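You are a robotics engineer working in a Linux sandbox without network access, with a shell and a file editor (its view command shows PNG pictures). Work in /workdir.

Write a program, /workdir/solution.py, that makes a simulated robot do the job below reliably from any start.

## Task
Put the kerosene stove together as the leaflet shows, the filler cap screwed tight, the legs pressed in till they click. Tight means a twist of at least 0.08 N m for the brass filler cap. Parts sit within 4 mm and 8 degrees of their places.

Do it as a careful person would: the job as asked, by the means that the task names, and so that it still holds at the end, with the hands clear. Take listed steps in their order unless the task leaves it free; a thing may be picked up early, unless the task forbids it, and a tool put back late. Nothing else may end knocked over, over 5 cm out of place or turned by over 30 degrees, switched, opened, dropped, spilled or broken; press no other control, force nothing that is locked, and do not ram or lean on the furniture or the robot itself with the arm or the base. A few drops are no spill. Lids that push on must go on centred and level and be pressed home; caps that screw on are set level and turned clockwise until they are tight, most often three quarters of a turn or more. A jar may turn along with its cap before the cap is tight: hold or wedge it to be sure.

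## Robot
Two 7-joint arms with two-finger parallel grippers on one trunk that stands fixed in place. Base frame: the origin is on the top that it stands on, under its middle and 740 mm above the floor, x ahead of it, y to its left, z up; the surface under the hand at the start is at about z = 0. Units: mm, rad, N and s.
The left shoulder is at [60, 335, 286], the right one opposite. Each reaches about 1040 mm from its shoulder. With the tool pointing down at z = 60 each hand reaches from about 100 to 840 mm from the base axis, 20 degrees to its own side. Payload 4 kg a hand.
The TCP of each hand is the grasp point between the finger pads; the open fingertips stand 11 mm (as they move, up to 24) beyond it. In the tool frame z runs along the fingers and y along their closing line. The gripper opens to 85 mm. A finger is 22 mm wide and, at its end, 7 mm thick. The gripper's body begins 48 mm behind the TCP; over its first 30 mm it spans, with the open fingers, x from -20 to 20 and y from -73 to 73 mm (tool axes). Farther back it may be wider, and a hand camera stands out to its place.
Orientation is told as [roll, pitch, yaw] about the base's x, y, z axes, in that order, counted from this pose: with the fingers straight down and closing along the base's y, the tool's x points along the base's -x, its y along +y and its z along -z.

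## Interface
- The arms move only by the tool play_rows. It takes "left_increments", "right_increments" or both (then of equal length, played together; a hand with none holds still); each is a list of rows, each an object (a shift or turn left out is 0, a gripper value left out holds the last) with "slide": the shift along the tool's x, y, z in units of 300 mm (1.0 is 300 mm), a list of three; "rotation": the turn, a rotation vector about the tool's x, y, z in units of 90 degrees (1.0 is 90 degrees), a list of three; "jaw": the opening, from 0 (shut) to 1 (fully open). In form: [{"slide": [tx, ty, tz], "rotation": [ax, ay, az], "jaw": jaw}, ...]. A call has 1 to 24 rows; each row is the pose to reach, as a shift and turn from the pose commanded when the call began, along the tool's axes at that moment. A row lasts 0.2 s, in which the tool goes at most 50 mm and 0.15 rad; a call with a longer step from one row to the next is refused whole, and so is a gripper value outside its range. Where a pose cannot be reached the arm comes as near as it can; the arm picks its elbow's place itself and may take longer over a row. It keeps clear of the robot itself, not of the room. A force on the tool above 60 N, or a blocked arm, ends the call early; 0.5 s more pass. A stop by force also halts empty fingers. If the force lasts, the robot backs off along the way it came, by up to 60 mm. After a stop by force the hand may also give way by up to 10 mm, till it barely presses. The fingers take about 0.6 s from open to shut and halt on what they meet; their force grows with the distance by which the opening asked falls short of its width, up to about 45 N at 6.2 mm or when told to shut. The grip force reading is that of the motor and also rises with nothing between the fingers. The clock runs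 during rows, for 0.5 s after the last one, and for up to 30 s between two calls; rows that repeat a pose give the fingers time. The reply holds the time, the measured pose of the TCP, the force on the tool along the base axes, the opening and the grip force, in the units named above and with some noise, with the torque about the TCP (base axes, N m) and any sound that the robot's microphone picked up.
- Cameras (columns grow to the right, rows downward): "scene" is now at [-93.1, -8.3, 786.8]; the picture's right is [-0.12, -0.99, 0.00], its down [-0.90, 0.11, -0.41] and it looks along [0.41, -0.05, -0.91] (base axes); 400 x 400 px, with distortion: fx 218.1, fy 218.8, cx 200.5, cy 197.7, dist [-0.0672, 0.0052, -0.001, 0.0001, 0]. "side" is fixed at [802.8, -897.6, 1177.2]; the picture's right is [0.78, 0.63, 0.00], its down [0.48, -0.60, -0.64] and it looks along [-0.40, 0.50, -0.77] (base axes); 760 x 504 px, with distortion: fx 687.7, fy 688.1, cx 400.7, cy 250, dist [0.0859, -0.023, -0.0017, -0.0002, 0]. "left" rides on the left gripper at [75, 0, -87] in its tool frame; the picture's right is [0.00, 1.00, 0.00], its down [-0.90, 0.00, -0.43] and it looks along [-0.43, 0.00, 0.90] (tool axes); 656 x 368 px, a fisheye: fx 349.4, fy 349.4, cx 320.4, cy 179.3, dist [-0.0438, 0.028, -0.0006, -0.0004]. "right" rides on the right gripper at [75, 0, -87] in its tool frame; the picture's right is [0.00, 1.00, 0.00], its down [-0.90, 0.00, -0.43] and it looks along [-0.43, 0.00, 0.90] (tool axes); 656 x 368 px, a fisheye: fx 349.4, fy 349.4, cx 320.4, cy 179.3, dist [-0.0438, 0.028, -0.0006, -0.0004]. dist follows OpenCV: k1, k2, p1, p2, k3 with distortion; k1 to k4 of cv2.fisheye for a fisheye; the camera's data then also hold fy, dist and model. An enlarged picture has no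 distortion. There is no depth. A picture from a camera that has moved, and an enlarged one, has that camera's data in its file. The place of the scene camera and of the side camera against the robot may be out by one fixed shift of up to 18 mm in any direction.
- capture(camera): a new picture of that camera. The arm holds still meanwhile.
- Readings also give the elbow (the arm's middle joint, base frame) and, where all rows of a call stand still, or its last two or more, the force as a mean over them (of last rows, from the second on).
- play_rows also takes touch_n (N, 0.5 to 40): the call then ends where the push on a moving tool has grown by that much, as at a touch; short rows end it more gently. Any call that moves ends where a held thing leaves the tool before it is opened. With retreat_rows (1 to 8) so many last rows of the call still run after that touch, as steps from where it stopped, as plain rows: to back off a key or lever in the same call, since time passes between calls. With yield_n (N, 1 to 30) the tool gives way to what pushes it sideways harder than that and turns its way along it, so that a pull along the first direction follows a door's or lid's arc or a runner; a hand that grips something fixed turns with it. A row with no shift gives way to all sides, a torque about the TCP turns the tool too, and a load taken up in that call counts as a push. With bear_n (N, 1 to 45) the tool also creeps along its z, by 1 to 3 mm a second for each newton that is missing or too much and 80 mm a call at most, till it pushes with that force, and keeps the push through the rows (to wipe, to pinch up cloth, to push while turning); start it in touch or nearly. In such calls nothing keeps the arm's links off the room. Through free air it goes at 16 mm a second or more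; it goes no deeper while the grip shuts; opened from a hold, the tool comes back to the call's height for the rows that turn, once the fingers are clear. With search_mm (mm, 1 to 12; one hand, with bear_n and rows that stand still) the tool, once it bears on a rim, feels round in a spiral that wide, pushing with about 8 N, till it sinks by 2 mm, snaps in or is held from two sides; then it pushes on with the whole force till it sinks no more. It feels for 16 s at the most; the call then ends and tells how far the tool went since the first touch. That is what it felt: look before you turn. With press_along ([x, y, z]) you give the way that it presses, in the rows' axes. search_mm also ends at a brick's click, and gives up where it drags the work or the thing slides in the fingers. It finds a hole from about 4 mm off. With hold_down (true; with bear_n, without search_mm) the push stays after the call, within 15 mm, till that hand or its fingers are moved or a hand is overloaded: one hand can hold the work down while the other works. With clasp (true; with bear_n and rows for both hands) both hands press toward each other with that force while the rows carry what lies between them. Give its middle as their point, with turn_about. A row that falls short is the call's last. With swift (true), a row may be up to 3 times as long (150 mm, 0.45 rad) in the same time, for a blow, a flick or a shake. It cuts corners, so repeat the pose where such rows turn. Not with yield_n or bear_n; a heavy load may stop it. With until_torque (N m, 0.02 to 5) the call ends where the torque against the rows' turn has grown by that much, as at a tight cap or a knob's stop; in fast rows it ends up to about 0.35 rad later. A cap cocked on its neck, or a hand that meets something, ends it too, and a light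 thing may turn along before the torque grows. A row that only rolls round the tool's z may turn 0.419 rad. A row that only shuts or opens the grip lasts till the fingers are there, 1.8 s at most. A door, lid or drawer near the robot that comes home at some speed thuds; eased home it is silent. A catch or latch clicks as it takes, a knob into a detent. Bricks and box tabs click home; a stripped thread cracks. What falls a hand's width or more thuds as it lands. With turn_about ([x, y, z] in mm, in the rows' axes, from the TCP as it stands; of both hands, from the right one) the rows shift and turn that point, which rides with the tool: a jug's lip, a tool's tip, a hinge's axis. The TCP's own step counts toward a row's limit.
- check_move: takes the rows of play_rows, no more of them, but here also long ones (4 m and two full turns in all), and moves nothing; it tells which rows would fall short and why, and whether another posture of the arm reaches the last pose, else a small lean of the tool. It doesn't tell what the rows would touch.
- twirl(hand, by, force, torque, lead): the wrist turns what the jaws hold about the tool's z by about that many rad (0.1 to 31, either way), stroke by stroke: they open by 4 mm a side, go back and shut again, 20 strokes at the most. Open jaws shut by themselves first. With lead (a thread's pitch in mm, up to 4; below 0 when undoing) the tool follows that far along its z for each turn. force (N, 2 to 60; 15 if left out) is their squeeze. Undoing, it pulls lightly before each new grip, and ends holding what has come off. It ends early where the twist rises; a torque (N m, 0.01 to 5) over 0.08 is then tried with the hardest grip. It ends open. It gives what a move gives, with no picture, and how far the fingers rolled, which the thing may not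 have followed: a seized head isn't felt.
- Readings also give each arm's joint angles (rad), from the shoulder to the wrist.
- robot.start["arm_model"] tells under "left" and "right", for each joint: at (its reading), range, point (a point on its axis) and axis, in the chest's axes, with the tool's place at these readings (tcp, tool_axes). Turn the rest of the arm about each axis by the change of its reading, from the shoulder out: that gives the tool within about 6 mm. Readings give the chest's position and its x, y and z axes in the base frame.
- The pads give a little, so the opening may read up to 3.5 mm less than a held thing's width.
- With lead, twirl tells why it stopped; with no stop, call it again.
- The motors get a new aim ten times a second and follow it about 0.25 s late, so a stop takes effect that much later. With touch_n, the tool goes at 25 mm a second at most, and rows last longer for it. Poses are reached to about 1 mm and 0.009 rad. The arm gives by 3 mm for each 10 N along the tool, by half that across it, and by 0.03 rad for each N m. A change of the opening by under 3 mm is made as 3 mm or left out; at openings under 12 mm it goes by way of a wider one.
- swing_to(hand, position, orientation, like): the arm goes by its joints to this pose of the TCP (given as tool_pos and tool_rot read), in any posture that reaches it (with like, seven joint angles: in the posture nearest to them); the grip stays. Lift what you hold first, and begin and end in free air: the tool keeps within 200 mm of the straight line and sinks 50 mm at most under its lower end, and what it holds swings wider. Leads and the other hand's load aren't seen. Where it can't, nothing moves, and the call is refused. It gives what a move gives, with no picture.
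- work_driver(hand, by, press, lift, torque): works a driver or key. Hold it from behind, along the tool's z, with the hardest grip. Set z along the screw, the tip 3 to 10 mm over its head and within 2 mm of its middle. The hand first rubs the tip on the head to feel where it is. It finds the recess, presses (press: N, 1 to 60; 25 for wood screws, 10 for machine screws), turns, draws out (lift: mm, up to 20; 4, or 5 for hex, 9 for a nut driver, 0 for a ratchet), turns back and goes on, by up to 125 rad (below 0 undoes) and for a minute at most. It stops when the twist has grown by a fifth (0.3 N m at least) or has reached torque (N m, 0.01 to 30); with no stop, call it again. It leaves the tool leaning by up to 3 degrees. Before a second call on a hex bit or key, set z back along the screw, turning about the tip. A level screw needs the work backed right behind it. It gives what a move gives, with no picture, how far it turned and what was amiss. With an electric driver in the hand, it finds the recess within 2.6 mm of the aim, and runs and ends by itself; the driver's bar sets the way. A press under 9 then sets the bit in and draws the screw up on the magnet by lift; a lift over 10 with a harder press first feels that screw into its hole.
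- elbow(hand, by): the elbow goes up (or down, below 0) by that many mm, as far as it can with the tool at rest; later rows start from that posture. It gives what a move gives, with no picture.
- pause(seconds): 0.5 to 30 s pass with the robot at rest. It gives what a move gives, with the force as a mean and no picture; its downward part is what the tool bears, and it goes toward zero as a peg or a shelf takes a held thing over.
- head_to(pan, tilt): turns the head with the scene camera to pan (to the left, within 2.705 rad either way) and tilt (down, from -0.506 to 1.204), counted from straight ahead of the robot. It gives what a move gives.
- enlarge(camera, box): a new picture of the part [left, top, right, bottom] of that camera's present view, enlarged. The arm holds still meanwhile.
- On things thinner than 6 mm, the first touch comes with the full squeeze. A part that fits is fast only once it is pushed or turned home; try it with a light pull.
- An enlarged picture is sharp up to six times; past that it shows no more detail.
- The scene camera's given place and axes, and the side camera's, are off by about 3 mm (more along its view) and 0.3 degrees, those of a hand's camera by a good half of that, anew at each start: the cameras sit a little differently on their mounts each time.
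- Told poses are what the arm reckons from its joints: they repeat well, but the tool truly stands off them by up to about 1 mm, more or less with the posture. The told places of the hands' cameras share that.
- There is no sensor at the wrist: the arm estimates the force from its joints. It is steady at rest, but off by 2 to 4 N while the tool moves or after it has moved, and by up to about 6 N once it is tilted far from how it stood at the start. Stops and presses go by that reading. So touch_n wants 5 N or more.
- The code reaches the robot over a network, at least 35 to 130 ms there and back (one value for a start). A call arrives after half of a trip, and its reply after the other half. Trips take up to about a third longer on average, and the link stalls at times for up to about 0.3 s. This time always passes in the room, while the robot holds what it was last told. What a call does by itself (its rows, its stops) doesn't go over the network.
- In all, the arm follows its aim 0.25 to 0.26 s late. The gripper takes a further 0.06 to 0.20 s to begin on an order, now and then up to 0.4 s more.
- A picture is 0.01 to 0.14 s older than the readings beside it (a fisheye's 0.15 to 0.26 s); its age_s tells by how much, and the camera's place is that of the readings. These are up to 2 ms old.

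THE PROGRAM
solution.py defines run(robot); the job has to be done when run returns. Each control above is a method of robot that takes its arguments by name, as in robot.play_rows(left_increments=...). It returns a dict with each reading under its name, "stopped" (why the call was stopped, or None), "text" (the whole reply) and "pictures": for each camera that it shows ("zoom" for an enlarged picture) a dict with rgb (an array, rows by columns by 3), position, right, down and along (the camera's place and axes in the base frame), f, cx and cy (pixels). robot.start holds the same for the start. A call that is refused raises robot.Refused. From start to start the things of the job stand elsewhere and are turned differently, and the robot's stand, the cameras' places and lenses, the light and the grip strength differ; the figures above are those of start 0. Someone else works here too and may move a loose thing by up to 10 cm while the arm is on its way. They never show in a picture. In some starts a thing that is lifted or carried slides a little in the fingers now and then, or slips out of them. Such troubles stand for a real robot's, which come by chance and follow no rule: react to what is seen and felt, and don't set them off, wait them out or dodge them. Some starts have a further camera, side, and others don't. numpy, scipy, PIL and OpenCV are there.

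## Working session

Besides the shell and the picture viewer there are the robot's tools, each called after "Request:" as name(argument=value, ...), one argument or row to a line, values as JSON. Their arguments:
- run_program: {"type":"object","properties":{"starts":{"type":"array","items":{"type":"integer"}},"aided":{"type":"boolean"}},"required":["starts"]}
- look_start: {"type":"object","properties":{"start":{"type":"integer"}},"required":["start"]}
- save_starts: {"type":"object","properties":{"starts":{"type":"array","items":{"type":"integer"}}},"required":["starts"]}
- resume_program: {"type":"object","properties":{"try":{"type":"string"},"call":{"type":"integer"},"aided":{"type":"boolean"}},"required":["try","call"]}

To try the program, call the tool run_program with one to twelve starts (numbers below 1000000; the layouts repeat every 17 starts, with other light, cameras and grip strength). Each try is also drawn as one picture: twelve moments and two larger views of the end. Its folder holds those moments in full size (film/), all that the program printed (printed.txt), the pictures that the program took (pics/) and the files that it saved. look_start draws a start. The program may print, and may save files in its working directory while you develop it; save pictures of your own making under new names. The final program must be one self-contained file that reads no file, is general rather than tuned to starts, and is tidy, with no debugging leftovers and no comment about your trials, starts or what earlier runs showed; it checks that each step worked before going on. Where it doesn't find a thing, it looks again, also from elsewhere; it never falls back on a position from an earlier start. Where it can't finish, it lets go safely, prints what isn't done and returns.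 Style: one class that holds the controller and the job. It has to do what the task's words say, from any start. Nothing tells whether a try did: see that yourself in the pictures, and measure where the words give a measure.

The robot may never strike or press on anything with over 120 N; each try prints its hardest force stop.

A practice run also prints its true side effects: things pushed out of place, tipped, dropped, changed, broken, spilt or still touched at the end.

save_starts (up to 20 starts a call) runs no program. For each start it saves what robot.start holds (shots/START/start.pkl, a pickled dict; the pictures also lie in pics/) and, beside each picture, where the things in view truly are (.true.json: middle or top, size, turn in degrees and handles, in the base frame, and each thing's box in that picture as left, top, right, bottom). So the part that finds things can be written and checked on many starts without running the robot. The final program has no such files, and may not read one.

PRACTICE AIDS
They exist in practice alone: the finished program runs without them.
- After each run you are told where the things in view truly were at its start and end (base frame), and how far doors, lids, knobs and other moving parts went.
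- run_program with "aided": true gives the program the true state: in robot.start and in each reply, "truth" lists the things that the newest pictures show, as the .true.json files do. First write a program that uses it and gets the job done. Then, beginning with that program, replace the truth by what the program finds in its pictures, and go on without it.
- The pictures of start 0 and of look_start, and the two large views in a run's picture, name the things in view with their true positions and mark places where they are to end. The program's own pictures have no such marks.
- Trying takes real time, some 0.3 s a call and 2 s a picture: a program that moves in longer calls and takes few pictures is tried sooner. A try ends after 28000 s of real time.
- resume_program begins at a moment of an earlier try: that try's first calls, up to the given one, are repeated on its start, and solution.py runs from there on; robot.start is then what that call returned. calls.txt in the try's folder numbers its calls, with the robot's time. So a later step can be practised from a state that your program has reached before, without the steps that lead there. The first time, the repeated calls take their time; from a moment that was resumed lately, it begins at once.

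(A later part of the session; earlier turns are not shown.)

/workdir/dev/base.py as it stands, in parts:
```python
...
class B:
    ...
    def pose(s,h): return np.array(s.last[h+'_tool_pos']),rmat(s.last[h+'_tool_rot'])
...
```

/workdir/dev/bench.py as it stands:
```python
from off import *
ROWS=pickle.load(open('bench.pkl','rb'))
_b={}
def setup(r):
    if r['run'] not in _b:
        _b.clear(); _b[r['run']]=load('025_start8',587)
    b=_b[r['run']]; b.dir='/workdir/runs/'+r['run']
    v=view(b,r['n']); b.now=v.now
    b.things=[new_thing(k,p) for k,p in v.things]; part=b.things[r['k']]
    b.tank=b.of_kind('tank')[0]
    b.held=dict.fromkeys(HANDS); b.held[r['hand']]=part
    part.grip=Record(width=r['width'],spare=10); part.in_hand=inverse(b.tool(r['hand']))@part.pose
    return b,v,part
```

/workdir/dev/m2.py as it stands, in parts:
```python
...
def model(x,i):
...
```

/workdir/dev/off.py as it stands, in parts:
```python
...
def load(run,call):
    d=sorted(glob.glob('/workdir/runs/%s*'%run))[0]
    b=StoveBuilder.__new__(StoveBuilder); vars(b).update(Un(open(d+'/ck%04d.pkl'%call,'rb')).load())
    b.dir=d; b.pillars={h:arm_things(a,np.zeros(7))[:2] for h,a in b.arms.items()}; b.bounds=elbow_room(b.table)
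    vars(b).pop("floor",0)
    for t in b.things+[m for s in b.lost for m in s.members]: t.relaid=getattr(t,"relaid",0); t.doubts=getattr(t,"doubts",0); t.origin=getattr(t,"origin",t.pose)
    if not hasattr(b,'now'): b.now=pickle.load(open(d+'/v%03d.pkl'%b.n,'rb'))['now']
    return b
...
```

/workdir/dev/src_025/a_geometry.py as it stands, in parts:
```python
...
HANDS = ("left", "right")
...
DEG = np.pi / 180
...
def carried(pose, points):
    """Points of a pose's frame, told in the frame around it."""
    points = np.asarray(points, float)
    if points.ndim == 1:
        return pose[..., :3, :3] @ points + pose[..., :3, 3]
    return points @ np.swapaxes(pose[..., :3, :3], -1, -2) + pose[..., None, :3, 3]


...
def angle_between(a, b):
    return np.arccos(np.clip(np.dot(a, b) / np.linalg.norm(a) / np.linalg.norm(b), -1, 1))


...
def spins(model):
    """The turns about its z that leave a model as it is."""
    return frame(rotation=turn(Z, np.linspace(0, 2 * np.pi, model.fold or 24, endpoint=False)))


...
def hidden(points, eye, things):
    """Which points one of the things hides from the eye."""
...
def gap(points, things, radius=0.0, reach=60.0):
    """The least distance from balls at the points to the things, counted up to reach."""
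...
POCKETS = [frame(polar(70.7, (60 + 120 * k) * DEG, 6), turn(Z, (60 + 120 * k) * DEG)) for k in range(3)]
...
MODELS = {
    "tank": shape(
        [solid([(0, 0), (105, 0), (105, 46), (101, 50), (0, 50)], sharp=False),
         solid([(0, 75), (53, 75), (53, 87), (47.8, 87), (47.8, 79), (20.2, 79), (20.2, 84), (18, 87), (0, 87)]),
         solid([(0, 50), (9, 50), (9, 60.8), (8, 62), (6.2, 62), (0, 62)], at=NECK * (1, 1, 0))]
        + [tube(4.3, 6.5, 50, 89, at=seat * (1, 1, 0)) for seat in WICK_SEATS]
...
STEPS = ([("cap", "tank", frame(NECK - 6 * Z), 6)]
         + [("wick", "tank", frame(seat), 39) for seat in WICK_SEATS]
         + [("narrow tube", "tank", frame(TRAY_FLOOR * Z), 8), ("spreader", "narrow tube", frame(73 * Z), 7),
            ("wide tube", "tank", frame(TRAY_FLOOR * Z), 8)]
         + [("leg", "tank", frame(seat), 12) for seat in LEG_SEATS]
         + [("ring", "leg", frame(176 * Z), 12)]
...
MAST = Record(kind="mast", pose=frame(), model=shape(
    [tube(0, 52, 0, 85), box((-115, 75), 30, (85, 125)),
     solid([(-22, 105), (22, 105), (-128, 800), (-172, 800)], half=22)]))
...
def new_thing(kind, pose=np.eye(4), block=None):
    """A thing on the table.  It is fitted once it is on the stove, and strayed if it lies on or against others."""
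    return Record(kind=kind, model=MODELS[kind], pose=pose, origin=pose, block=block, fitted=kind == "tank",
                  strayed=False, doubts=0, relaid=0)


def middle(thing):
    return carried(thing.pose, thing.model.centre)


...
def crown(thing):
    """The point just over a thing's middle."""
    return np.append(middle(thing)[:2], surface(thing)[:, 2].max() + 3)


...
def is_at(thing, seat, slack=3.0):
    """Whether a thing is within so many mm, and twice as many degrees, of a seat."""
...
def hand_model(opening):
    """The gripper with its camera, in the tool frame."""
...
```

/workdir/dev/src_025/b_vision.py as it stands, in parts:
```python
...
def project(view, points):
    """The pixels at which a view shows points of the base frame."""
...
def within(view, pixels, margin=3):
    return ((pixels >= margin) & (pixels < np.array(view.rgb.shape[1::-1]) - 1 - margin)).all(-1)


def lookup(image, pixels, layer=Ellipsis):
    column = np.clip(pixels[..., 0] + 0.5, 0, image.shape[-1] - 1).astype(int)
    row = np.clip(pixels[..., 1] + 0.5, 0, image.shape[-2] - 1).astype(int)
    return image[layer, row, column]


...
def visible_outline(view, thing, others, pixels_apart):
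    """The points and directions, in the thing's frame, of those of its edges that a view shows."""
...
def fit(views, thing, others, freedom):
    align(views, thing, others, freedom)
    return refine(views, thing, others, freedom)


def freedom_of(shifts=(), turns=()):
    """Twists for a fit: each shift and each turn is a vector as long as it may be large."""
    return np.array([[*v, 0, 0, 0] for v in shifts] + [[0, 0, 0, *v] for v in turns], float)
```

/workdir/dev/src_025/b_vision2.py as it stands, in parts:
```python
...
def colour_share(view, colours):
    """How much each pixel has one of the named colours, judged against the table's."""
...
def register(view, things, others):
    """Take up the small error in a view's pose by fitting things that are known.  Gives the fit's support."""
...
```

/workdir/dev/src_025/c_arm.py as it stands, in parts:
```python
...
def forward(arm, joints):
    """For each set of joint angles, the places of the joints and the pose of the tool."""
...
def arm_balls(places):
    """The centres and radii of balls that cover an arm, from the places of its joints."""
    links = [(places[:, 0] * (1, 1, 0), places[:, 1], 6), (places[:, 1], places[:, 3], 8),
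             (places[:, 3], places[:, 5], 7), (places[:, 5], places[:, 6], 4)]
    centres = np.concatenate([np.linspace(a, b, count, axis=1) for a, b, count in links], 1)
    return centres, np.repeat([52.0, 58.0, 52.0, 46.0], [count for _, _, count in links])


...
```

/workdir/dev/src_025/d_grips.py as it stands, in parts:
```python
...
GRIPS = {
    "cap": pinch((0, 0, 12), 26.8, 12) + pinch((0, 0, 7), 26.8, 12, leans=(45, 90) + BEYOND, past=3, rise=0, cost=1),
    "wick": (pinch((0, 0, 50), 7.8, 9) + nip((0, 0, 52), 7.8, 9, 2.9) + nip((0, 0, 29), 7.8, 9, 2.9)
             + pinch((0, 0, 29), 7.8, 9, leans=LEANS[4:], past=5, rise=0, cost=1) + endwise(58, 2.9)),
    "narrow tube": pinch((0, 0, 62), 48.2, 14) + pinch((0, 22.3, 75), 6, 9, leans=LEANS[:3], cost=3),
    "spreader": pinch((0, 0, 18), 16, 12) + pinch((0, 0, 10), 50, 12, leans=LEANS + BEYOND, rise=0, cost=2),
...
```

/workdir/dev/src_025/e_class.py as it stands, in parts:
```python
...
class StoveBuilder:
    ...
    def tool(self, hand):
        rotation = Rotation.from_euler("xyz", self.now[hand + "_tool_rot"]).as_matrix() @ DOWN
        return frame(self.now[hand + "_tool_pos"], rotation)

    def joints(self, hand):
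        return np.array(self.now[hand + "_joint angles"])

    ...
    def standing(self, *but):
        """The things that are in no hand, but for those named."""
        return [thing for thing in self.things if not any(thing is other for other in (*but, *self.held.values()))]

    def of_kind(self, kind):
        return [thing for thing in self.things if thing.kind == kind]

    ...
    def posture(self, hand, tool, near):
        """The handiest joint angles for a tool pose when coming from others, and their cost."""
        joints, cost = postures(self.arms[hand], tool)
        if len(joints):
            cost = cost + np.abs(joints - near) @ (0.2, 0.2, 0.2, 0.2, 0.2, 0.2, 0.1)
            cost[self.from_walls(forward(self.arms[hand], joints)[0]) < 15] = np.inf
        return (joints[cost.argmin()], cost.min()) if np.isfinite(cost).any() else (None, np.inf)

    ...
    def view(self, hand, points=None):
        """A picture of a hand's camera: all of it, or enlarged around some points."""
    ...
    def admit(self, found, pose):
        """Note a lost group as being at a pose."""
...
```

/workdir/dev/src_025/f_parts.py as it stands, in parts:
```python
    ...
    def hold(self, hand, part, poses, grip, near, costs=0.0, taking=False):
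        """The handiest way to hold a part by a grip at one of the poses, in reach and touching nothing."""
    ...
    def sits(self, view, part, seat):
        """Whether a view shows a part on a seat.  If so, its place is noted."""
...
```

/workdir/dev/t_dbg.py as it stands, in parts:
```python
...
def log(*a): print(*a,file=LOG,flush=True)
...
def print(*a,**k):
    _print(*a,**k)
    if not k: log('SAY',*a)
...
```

```bash
cd /workdir/dev; cat > x1.py <<'E'
from off import *
import glob
cks=sorted(int(f[-8:-4]) for f in glob.glob('/workdir/runs/025_start4/ck*.pkl'))
b=load('025_start4',cks[-1]); b.shunned=[]
s=b.lost[0]; print(s.kind,s.pose)
b.admit(s,s.pose); part=s.members[0]
print([(t.kind,middle(t).round()) for t in b.things])
for gi,g in enumerate(GRIPS['leg']):
    r=[]
    for h in HANDS:
        t=b.hold(h,part,[part.pose],g,b.joints(h),taking=True); r.append(t and (h,round(t.cost,1)))
    if any(r): print(gi,r)
g=GRIPS['leg'][15]
for gi in range(15,len(GRIPS['leg'])):
  g=GRIPS['leg'][gi]
  tools=part.pose@spins(part.model)@g.tool
  k=tools[:,2,2].argmin(); tool=tools[k]
  out=[]
  for h in HANDS:
    j,c=b.posture(h,tool,b.joints(h))
    if j is None: out.append(None); continue
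    fingers = carried(tool, hand_model(round(g.width + g.spare)).skin)
    balls, radii = arm_balls(forward(b.arms[h], j)[0])
    out.append((round(gap(fingers,[MAST])),round(gap(balls[:,6:],[MAST],radii[6:]+6)),round(gap(balls[:, 6:], b.standing(part), radii[6:])),round(gap(fingers,b.standing(part)))))
  print(gi,tool[:3,3].round(),tool[:3,2],out)
E
python3 x1.py
```

```text
leg [[  0.02   0.56  -0.83 158.98]
 [  0.01  -0.83  -0.56  76.44]
 [ -1.     0.    -0.02   9.44]
 [  0.     0.     0.     1.  ]]
[('leaflet', array([ 608., -176.,  131.])), ('leg block', array([ 239., -140.,    9.])), ('leg', array([357.,  98., 121.])), ('leg', array([243., 162., 121.])), ('tank', array([281.,  98.,  44.])), ('wick block', array([247., 319.,  14.])), ('wick', array([311., 115.,  79.])), ('wick', array([280., 132.,  79.])), ('wick', array([252.,  80.,  79.])), ('wick', array([251., 115.,  79.])), ('wick', array([311.,  81.,  79.])), ('wick', array([282.,  63.,  79.])), ('ring', array([ 376., -137.,    7.])), ('wide tube', array([282.,  97., 123.])), ('spreader', array([281.,  96., 164.])), ('rest', array([  53., -219.,   15.])), ('rest', array([ 163., -247.,   15.])), ('rest', array([482., 124.,  15.])), ('cap', array([195.,  96.,  59.])), ('narrow tube', array([281.,  97., 119.])), ('leg', array([103.,  38.,   8.]))]
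15 [72. 17. 26.] [ 0.02  0.01 -1.  ] [(-21, -10, 60, 60), (-21, -10, 60, 60)]
16 [69. 15. 27.] [ 0.16  0.11 -0.98] [(-19, -18, 60, 60), (-19, -18, 60, 60)]
17 [68. 14. 28.] [ 0.3   0.2  -0.93] [(-21, -43, 60, 60), (-21, -42, 60, 60)]
18 [67. 14. 28.] [ 0.43  0.29 -0.85] [(-27, -54, 60, 60), (-27, -46, 60, 60)]
19 [64. 12. 26.] [ 0.6   0.41 -0.69] [(-41, -67, 60, 60), (-41, -36, 60, 60)]
20 [64. 12. 26.] [ 0.6   0.41 -0.69] [(-41, -42, 60, 60), (-41, -36, 60, 60)]
21 [67. 14. 28.] [ 0.43  0.29 -0.85] [(-27, -68, 60, 60), (-27, -46, 60, 60)]
22 [68. 14. 28.] [ 0.3   0.2  -0.93] [(-21, -55, 60, 60), (-21, -42, 60, 60)]
23 [69. 15. 27.] [ 0.16  0.11 -0.98] [(-19, -18, 60, 60), (-19, -18, 60, 60)]
24 [72. 17. 26.] [ 0.02  0.01 -1.  ] [(-19, -10, 60, 53), (-19, -10, 60, 53)]
25 [97. 34. 27.] [ 0.02  0.01 -1.  ] [(-20, -3, 60, 60), (-20, -3, 60, 60)]
26 [93. 32. 28.] [ 0.16  0.11 -0.98] [(-18, -10, 60, 60), (-18, -10, 60, 60)]
27 [92. 31. 29.] [ 0.3   0.2  -0.93] [(-19, -33, 60, 60), (-19, -35, 60, 60)]
28 [91. 31. 29.] [ 0.43  0.29 -0.85] [(-29, -48, 60, 60), (-29, -45, 60, 60)]
29 [89. 29. 27.] [ 0.6   0.41 -0.69] [(-38, -58, 60, 60), (-38, -52, 60, 60)]
30 [89. 29. 27.] [ 0.6   0.41 -0.69] [(-40, -52, 60, 60), (-40, -52, 60, 60)]
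31 [91. 31. 29.] [ 0.43  0.29 -0.85] [(-20, -70, 60, 60), (-20, -46, 60, 60)]
32 [92. 31. 29.] [ 0.3   0.2  -0.93] [(-18, -35, 60, 60), (-18, -33, 60, 60)]
33 [93. 32. 28.] [ 0.16  0.11 -0.98] [(-19, -10, 60, 60), (-19, -10, 60, 60)]
34 [97. 34. 27.] [ 0.02  0.01 -1.  ] [(-18, -3, 60, 42), (-18, -3, 60, 42)]
35 [121.  51.  27.] [ 0.02  0.01 -1.  ] [(-20, 13, 60, 37), (-20, 13, 60, 37)]
36 [118.  49.  29.] [ 0.16  0.11 -0.98] [(-20, -3, 60, 45), (-20, -3, 60, 45)]
37 [117.  48.  30.] [ 0.3   0.2  -0.93] [(-19, -16, 60, 43), (-19, -16, 60, 43)]
38 [116.  47.  29.] [ 0.43  0.29 -0.85] [(-39, -41, 60, 41), (-39, -37, 60, 41)]
39 [113.  45.  28.] [ 0.6   0.41 -0.69] [(-34, -56, 60, 41), (-34, -52, 60, 41)]
40 [113.  45.  28.] [ 0.6   0.41 -0.69] [(-35, -61, 60, 41), (-35, -52, 60, 41)]
41 [116.  47.  29.] [ 0.43  0.29 -0.85] [(-19, -53, 60, 41), (-19, -37, 60, 41)]
42 [117.  48.  30.] [ 0.3   0.2  -0.93] [(-19, -16, 60, 43), (-19, -16, 60, 43)]
43 [118.  49.  29.] [ 0.16  0.11 -0.98] [(-17, -3, 60, 41), (-17, -3, 60, 41)]
44 [121.  51.  27.] [ 0.02  0.01 -1.  ] [(-4, 13, 60, 23), (-4, 13, 60, 23)]
```

```bash
cd /workdir/dev; cat > x4.py <<'E'
from bench import *
import collections,os
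NAME={'cap':'filler cap','wick':'wick','narrow tube':'narrow','wide tube':'wide','spreader':'spreader','leg':'leg','ring':'ring','rest':'rest'}
b=load('025_start8',587); res=[]
def colour(v,seen,others):
    pts=carried(seen.pose,seen.model.core); px=project(v,pts); ok=within(v,px)
    ok[ok]=~hidden(pts[ok],v.pose[:3,3],[*v.robot,*others])
    return [lookup(colour_share(v,c),px[ok]).sum()/(ok.sum()+1e-9) for c in (seen.model.colours,('steel',))]+[ok.mean()]
def test(v,kind,seat,others):
    seen=Record(model=MODELS[kind],pose=seat)
    s=fit([v],seen,others,freedom_of([2*X,2*Y,2*Z],[0.03*X,0.03*Y]))
    n=len(visible_outline(v,seen,others,5)[0])
    return s*is_at(seen,seat),*colour(v,seen,others),angle_between(v.pose[:3,3]-crown(seen),Z)/DEG,n
for d in sorted(glob.glob('/workdir/runs/02[2-5]*')):
    L=open(d+'/log.txt').read().split('\n'); b.dir=d
    for i,l in enumerate(L):
        m=re.match(r'RELEASED (.+?) \[',l)
        if not m: continue
        kind=m[1]; mm=next((re.match(r'  view (\d+)',x) for x in L[i:i+4] if x.startswith('  view')),None)
        if not mm: continue
        v=view(b,int(mm[1])); b.now=v.now; things=[new_thing(k,p) for k,p in v.things]
        tank=[t for t in things if t.kind=='tank'][0]; tp=b.tool(v.hand)[:3,3]
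        part=min((t for t in things if t.kind==kind),key=lambda t:np.linalg.norm((middle(t)-tp)[:2])+1000*(middle(t)[2]<55))
        on=[t for t in things if np.linalg.norm((middle(t)-middle(tank))[:2])<100 and t is not part and t is not tank]
        register(v,[tank]+on,[t for t in things if t is not tank and not any(t is o for o in on)])
        others=[t for t in things if t is not part]
        ts=[t for t in v.now.get('truth',[]) if NAME[kind] in t['name']]
        ok=any(np.linalg.norm(t['centre']-middle(part))<5 for t in ts)
        res.append((kind,os.path.basename(d),v.n,'pos' if ok else 'UNK',test(v,kind,part.pose,others)))
        if kind in('wick','rest','leg'):
            for k,base,place,_ in STEPS:
                if k!=kind: continue
                seat=(tank.pose if base=='tank' else [t for t in things if t.kind=='ring'][0].pose)@place
                if any(np.linalg.norm(t.pose[:3,3]-seat[:3,3])<8 for t in things if t.kind==kind): continue
                if within(v,project(v,carried(seat,MODELS[kind].high*Z)),20): res.append((kind,os.path.basename(d),v.n,'neg',test(v,kind,seat,things)))
pickle.dump(res,open('/tmp/sits.pkl','wb'))
for kind in NAME:
    for c in ('pos','neg','UNK'):
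        R=[r for r in res if r[0]==kind and r[3]==c]
        if not R: continue
        A=np.array([r[4] for r in R]); print(kind,c,len(R),'s',np.percentile(A[:,0],[0,5,50,95,100]),'col',np.percentile(A[:,1],[0,5,50,95,100]),'steel',np.percentile(A[:,2],[0,50,100]))
        for r in R:
            if (c=='pos' and r[4][0]<0.4) or (c=='neg' and r[4][0]>0.33) or (c=='UNK' and kind!='leg'): print('      ',r[1:3],np.array(r[4]))
E
time python3 x4.py
```

```text
cap pos 42 s [0.61 0.63 0.7  0.76 0.8 ] col [0.64 0.64 0.82 0.96 0.98] steel [0.   0.01 0.09]
cap UNK 2 s [0.   0.04 0.37 0.71 0.74] col [0.47 0.48 0.58 0.69 0.7 ] steel [0.   0.02 0.03]
       ('023_start0', 34) [  0.74   0.7    0.     0.97  46.56 123.  ]
       ('025_start4', 30) [  0.     0.47   0.03   1.    43.67 141.  ]
wick pos 129 s [0.38 0.52 0.62 0.68 0.79] col [0.06 0.36 0.86 0.95 1.  ] steel [0.16 0.96 1.  ]
       ('024_start6', 72) [ 0.38  0.61  0.96  0.47 44.43 61.  ]
wick neg 89 s [0.   0.   0.16 0.33 0.39] col [0.   0.   0.   0.29 0.67] steel [0.   0.11 0.75]
       ('023_start0', 50) [ 0.37  0.    0.01  0.22 38.26 34.  ]
       ('023_start3', 56) [ 0.34  0.    0.    0.5  17.45 69.  ]
       ('023_start4', 70) [ 0.34  0.    0.03  0.55 14.28 68.  ]
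       ('024_start13', 52) [ 0.34  0.    0.    0.5  16.66 71.  ]
       ('025_start12', 37) [ 0.39  0.    0.25  0.2  38.17 36.  ]
wick UNK 2 s [0.54 0.55 0.63 0.72 0.73] col [0. 0. 0. 0. 0.] steel [0.08 0.45 0.83]
       ('025_start14', 54) [ 0.73  0.    0.08  0.55  1.76 81.  ]
       ('025_start8', 55) [ 0.54  0.    0.83  0.55  1.58 37.  ]
narrow tube pos 21 s [0.71 0.71 0.79 0.85 0.87] col [0.98 0.99 1.   1.   1.  ] steel [0.98 1.   1.  ]
wide tube pos 18 s [0.62 0.67 0.76 0.79 0.8 ] col [0.91 0.91 0.98 1.   1.  ] steel [0.91 0.98 1.  ]
spreader pos 18 s [0.57 0.58 0.64 0.72 0.73] col [0.83 0.85 1.   1.   1.  ] steel [0.   0.   0.16]
leg pos 39 s [0.47 0.5  0.58 0.64 0.65] col [0.95 0.95 0.99 1.   1.  ] steel [0.91 1.   1.  ]
leg UNK 14 s [0.52 0.52 0.58 0.62 0.63] col [0.94 0.94 0.96 0.98 0.98] steel [0.99 1.   1.  ]
ring pos 16 s [0.46 0.5  0.61 0.71 0.71] col [0.95 0.96 1.   1.   1.  ] steel [0.   0.   0.17]
rest pos 45 s [0.   0.53 0.63 0.75 0.78] col [0.52 0.69 1.   1.   1.  ] steel [0.3  0.99 1.  ]
       ('025_start12', 99) [  0.     0.97   0.96   0.92  43.02 173.  ]
rest UNK 3 s [0.   0.04 0.38 0.57 0.59] col [0.99 0.99 1.   1.   1.  ] steel [0.93 0.94 0.98]
       ('023_start3', 112) [  0.38   1.     0.98   1.     8.01 226.  ]
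       ('025_start15', 130) [  0.59   0.99   0.93   0.93  58.35 185.  ]
       ('025_start8', 102) [  0.     1.     0.94   0.98  23.01 209.  ]
real	3m34.628s
user	3m29.367s
sys	0m3.073s
```

```bash
cd /workdir/dev; sed -i 's/^for accept,pen,ps,pw,cw in .*/for accept,pen,ps,pw,cw in [(0.45,0.15,0,0.1,0),(0.45,0.12,0,0.15,0),(0.45,0.1,0,0.2,0),(0.45,0.1,0.001,0.2,0),(0.45,0.12,0,0.2,0),(0.45,0.12,0,0.2,1),(0.5,0.12,0,0.2,0)]:/' x3.py; python3 x3.py | head -8
```

```text
(0.45, 0.15, 0, 0.1, 0) FP {'wick': 1} MISS {'wick': 11, 'rest': 16, 'spreader': 2, 'ring': 1} [('025_start8', 52)]
(0.45, 0.12, 0, 0.15, 0) FP {'rest': 1, 'wick': 1} MISS {'rest': 16, 'wick': 9, 'ring': 1} [('022_start8', 114), ('025_start8', 52)]
(0.45, 0.1, 0, 0.2, 0) FP {'rest': 1, 'wick': 1} MISS {'rest': 16, 'wick': 7, 'ring': 1} [('022_start8', 114), ('025_start8', 52)]
(0.45, 0.1, 0.001, 0.2, 0) FP {'rest': 1, 'wick': 1} MISS {'wick': 11, 'rest': 16, 'ring': 1} [('022_start8', 114), ('025_start8', 52)]
(0.45, 0.12, 0, 0.2, 0) FP {'rest': 1, 'wick': 1} MISS {'rest': 16, 'wick': 9, 'ring': 1} [('022_start8', 114), ('025_start8', 52)]
(0.45, 0.12, 0, 0.2, 1) FP {'rest': 1} MISS {'rest': 15, 'wick': 12, 'ring': 1} [('022_start8', 114)]
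(0.5, 0.12, 0, 0.2, 0) FP {'rest': 2, 'wick': 1} MISS {'rest': 16, 'wick': 9, 'ring': 1} [('022_start8', 114), ('024_start13', 106), ('025_start8', 52)]
{'cap': 10, 'wick': 42, 'spreader': 10, 'narrow tube': 9, 'wide tube': 8, 'leg': 21, 'rest': 56, 'ring': 7}
```

```bash
cd /workdir/dev; cat > x1.py <<'E'
from bench import *
D=[]
for r in ROWS:
    if r['kind']!='rest' or (not r['first'] and r['run']!='025_start8'): continue
    b,v,part=setup(r); ring=b.of_kind('ring')[0]
    k=min(range(3),key=lambda k:np.linalg.norm(carried(ring.pose,POCKETS[k][:3,3])-part.pose[:3,3]))
    out=[]
    for turns in ([0.016*Z],[0.016*Z,0.04*X,0.04*Y]):
        seen=Record(model=ring.model,pose=ring.pose)
        s=fit([v],seen,[*b.standing(ring),part],freedom_of([4*X,4*Y,1.5*Z if len(turns)==1 else 2*Z],turns))
        out.append((s,carried(seen.pose,POCKETS[k][:3,3]+9*Z),angle_between(seen.pose[:3,2],Z)/DEG))
    print(r['run'],r['n'],'%.2f %.2f'%(out[0][0],out[1][0]),out[1][1]-out[0][1],'tilt %.1f'%out[1][2])
E
python3 x1.py | awk '{print}' | sort -k1,1 | tail -n 64
```

```text
020_start10 110 0.61 0.62 [ 0.36 -0.15 -0.29] tilt 0.3
020_start10 114 0.65 0.66 [-0.05 -0.03 -0.04] tilt 0.2
020_start10 118 0.62 0.63 [-0.03 -0.02 -0.02] tilt 0.2
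020_start5 110 0.57 0.57 [-0.   -0.   -0.19] tilt 0.1
020_start5 114 0.57 0.55 [-0.14  0.02 -0.16] tilt 0.5
020_start5 118 0.62 0.62 [ 0.04 -0.06 -0.09] tilt 0.4
022_start1 108 0.71 0.71 [0.06 0.09 0.21] tilt 0.1
022_start1 112 0.65 0.66 [ 0.03 -0.03  0.1 ] tilt 0.3
022_start1 116 0.63 0.64 [-0.01 -0.02  0.01] tilt 0.2
022_start3 116 0.66 0.68 [-0.21  0.17 -0.29] tilt 0.9
022_start3 120 0.64 0.64 [0.02 0.2  0.15] tilt 0.3
022_start3 124 0.59 0.67 [ 0.18  0.11 -0.61] tilt 2.0
022_start8 110 0.58 0.62 [0.03 0.04 0.01] tilt 0.3
022_start8 114 0.65 0.66 [ 0.02 -0.   -0.17] tilt 0.2
022_start8 118 0.61 0.61 [ 0.02 -0.   -0.09] tilt 0.2
023_start0 108 0.68 0.68 [-0.    0.    0.03] tilt 0.1
023_start0 117 0.60 0.65 [-0.3  -0.06 -0.98] tilt 1.8
023_start0 121 0.63 0.63 [-0.01  0.01 -0.15] tilt 0.2
023_start2 103 0.64 0.65 [-0.03 -0.03 -0.03] tilt 0.3
023_start2 107 0.65 0.67 [ 0.02  0.09 -0.22] tilt 0.3
023_start2 99 0.64 0.66 [-0.02 -0.09  0.2 ] tilt 0.8
023_start3 111 0.69 0.68 [-0.14  0.09 -0.41] tilt 0.9
023_start3 120 0.67 0.67 [ 0.05 -0.01  0.14] tilt 0.4
023_start3 124 0.56 0.58 [ 0.02 -0.45 -1.48] tilt 2.4
023_start3 132 0.62 0.64 [ 0.13  0.08 -0.36] tilt 1.0
023_start4 130 0.66 0.67 [0.09 0.02 0.14] tilt 0.1
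023_start7 101 0.64 0.67 [ 0.23  0.37 -0.52] tilt 1.3
023_start7 105 0.65 0.65 [0.02 0.   0.02] tilt 0.0
023_start7 109 0.62 0.63 [-0.02  0.   -0.24] tilt 0.2
024_start11 114 0.60 0.61 [ 0.11  0.12 -0.23] tilt 0.7
024_start11 118 0.68 0.68 [-0.01 -0.01 -0.09] tilt 0.1
024_start11 122 0.65 0.66 [ 0.03  0.04 -0.04] tilt 0.4
024_start12 118 0.62 0.62 [ 0.03  0.02 -0.01] tilt 0.4
024_start12 122 0.58 0.59 [-0.04  0.02 -0.3 ] tilt 0.6
024_start13 106 0.58 0.58 [-0.03 -0.05 -0.03] tilt 0.3
024_start13 110 0.64 0.64 [ 0.03 -0.06 -0.03] tilt 0.3
024_start13 97 0.61 0.63 [ 0.11  0.14 -0.29] tilt 0.5
024_start6 112 0.66 0.67 [-0.   -0.02 -0.17] tilt 0.1
024_start6 116 0.64 0.65 [0.03 0.   0.07] tilt 0.2
024_start6 120 0.60 0.61 [ 0.3   0.12 -0.26] tilt 0.3
024_start9 141 0.60 0.60 [ 0.04  0.05 -0.11] tilt 0.3
024_start9 145 0.64 0.64 [ 0.01 -0.   -0.16] tilt 0.1
024_start9 149 0.60 0.58 [-0.03 -0.    0.05] tilt 0.2
025_start12 113 0.31 0.68 [-0.02 -1.13  6.15] tilt 4.1
025_start12 94 0.62 0.62 [ 0.01 -0.01 -0.16] tilt 0.2
025_start12 98 0.61 0.62 [0.01 0.   0.09] tilt 0.4
025_start15 125 0.62 0.61 [ 0.02  0.04 -0.3 ] tilt 0.6
025_start15 129 0.64 0.64 [-0.    0.05  0.02] tilt 0.0
025_start15 133 0.63 0.64 [0.   0.02 0.07] tilt 0.3
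025_start16 102 0.59 0.59 [ 0.01 -0.01 -0.01] tilt 0.0
025_start16 94 0.62 0.63 [-0.08 -0.14  0.14] tilt 0.3
025_start16 98 0.62 0.65 [-0.35 -0.08 -0.98] tilt 1.7
025_start8 100 0.33 0.63 [-0.15  0.42  3.82] tilt 4.3
025_start8 101 0.41 0.53 [-0.18  0.07  1.87] tilt 3.0
025_start8 108 0.45 0.57 [-0.13  0.05 -1.99] tilt 2.5
025_start8 109 0.55 0.54 [-0.   -0.02 -0.17] tilt 0.3
025_start8 110 0.56 0.57 [ 0.01  0.12 -0.11] tilt 0.2
025_start8 113 0.47 0.49 [ 0.02 -0.05  0.06] tilt 0.3
025_start8 116 0.11 0.11 [ 0.82 -1.3  -4.12] tilt 2.2
025_start8 96 0.59 0.60 [ 0.04  0.06 -0.03] tilt 0.4
```

```bash
cd /workdir/dev; ls ../runs/025_start12 | grep -v -E '^(v|o|ck)[0-9]+'; cat ed.py; cat t_a.py; cat build.sh
```

```text
calls.txt
film
film.png
log.txt
pics
printed.txt
solution.py
class Ed:
    def __init__(s,p): s.p='/workdir/dev/src/'+p; s.s=open(s.p).read()
    def rep(s,a,b):
        assert s.s.count(a)==1,(a,s.s.count(a)); s.s=s.s.replace(a,b); return s
    def span(s,a,b,new):
        assert s.s.count(a)==1,(a,s.s.count(a)); i=s.s.index(a); j=s.s.index(b,i+1); s.s=s.s[:i]+new+s.s[j:]; return s
    def save(s): open(s.p,'w').write(s.s)
def run(robot):
    b=builder(robot)
    try: b.run()
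    except Exception: log(traceback.format_exc())
    log('END cpu',time.process_time(),'clock',b.now['clock'])
#!/bin/bash
cd /workdir/dev; cat src/*.py > stove.py; cat stove.py "$@" > ../solution.py; python3 -m py_compile ../solution.py
```

```bash
cd /workdir/dev; grep -B1 -E 'search spreader' ../runs/025_start15/log.txt | cut -c1-170 | head -30; grep -B1 -E 'search spreader ZOOM' ../runs/025_start8/log.txt | cut -c1-170
```

```text
search narrow tube ZOOM [(0.52, 0.79, 1.0, [315.0, 305.0, 40.0]), (0.51, 0.79, 1.0, [315.0, 305.0, 40.0]), (0.51, 0.79, 1.0, [315.0, 305.0, 40.0])]
search spreader  [(0.08, 0.37, 1.0, [310.0, 487.0, 12.0]), (0.08, 0.37, 1.0, [309.0, 487.0, 12.0]), (0.06, 0.16, 1.0, [299.0, 490.0, 12.0])]
search spreader  [(0.43, 0.7, 1.0, [274.0, 415.0, 12.0]), (0.43, 0.71, 1.0, [275.0, 415.0, 12.0]), (0.43, 0.69, 0.93, [273.0, 416.0, 12.0])]
search spreader  [(0.37, 0.52, 1.0, [270.0, 427.0, 12.0]), (0.37, 0.53, 1.0, [268.0, 421.0, 12.0]), (0.36, 0.51, 1.0, [270.0, 426.0, 12.0])]
search spreader  [(0.09, 0.23, 0.98, [753.0, 3.0, 12.0])]
--
  view 21 left zoom 3.6
search spreader ZOOM [(0.13, 0.82, 1.0, [271.0, 415.0, 12.0]), (0.06, 0.83, 1.0, [271.0, 415.0, 12.0]), (0.06, 0.83, 1.0, [271.0, 415.0, 12.0])]
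--
  view 22 left zoom 3.6
search spreader ZOOM [(0.06, 0.15, 1.0, [301.0, 492.0, 12.0]), (0.06, 0.18, 1.0, [302.0, 491.0, 12.0]), (0.06, 0.17, 1.0, [301.0, 491.0, 12.0])]
--
  view 25 left zoom 1.0
search spreader  [(0.39, 0.64, 0.92, [269.0, 416.0, 12.0]), (0.39, 0.64, 0.83, [270.0, 415.0, 12.0]), (0.12, 0.24, 0.97, [275.0, 432.0, 12.0])]
--
  view 71 right zoom 1.0
search spreader  [(0.12, 0.41, 0.65, [265.0, 403.0, 12.0]), (0.06, 0.16, 0.58, [267.0, 393.0, 15.0]), (0.06, 0.14, 0.63, [264.0, 387.0, 15.0])]
--
  view 72 left zoom 3.5
search spreader ZOOM [(0.11, 0.83, 1.0, [271.0, 415.0, 12.0]), (0.05, 0.21, 1.0, [271.0, 412.0, 15.0]), (0.04, 0.34, 1.0, [271.0, 415.0, 12.0])]
--
  view 74 left zoom 1.0
search spreader  [(0.18, 0.36, 0.57, [277.0, 407.0, 15.0]), (0.17, 0.36, 0.62, [283.0, 406.0, 15.0]), (0.16, 0.34, 0.57, [285.0, 415.0, 12.0])]
--
  view 75 left zoom 3.6
search spreader ZOOM [(0.06, 0.32, 1.0, [271.0, 415.0, 12.0]), (0.05, 0.22, 1.0, [273.0, 414.0, 15.0]), (0.04, 0.11, 1.0, [286.0, 413.0, 15.0])]
--
  view 76 left zoom 1.0
search spreader  [(0.39, 0.6, 1.0, [271.0, 416.0, 12.0]), (0.38, 0.6, 1.0, [271.0, 416.0, 12.0]), (0.26, 0.41, 1.0, [269.0, 419.0, 15.0])]
--
  view 21 left zoom 3.6
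search spreader ZOOM [(0.21, 0.79, 1.0, [249.0, 501.0, 12.0]), (0.19, 0.79, 1.0, [249.0, 501.0, 12.0]), (0.17, 0.79, 1.0, [249.0, 501.0, 12.0])]
```

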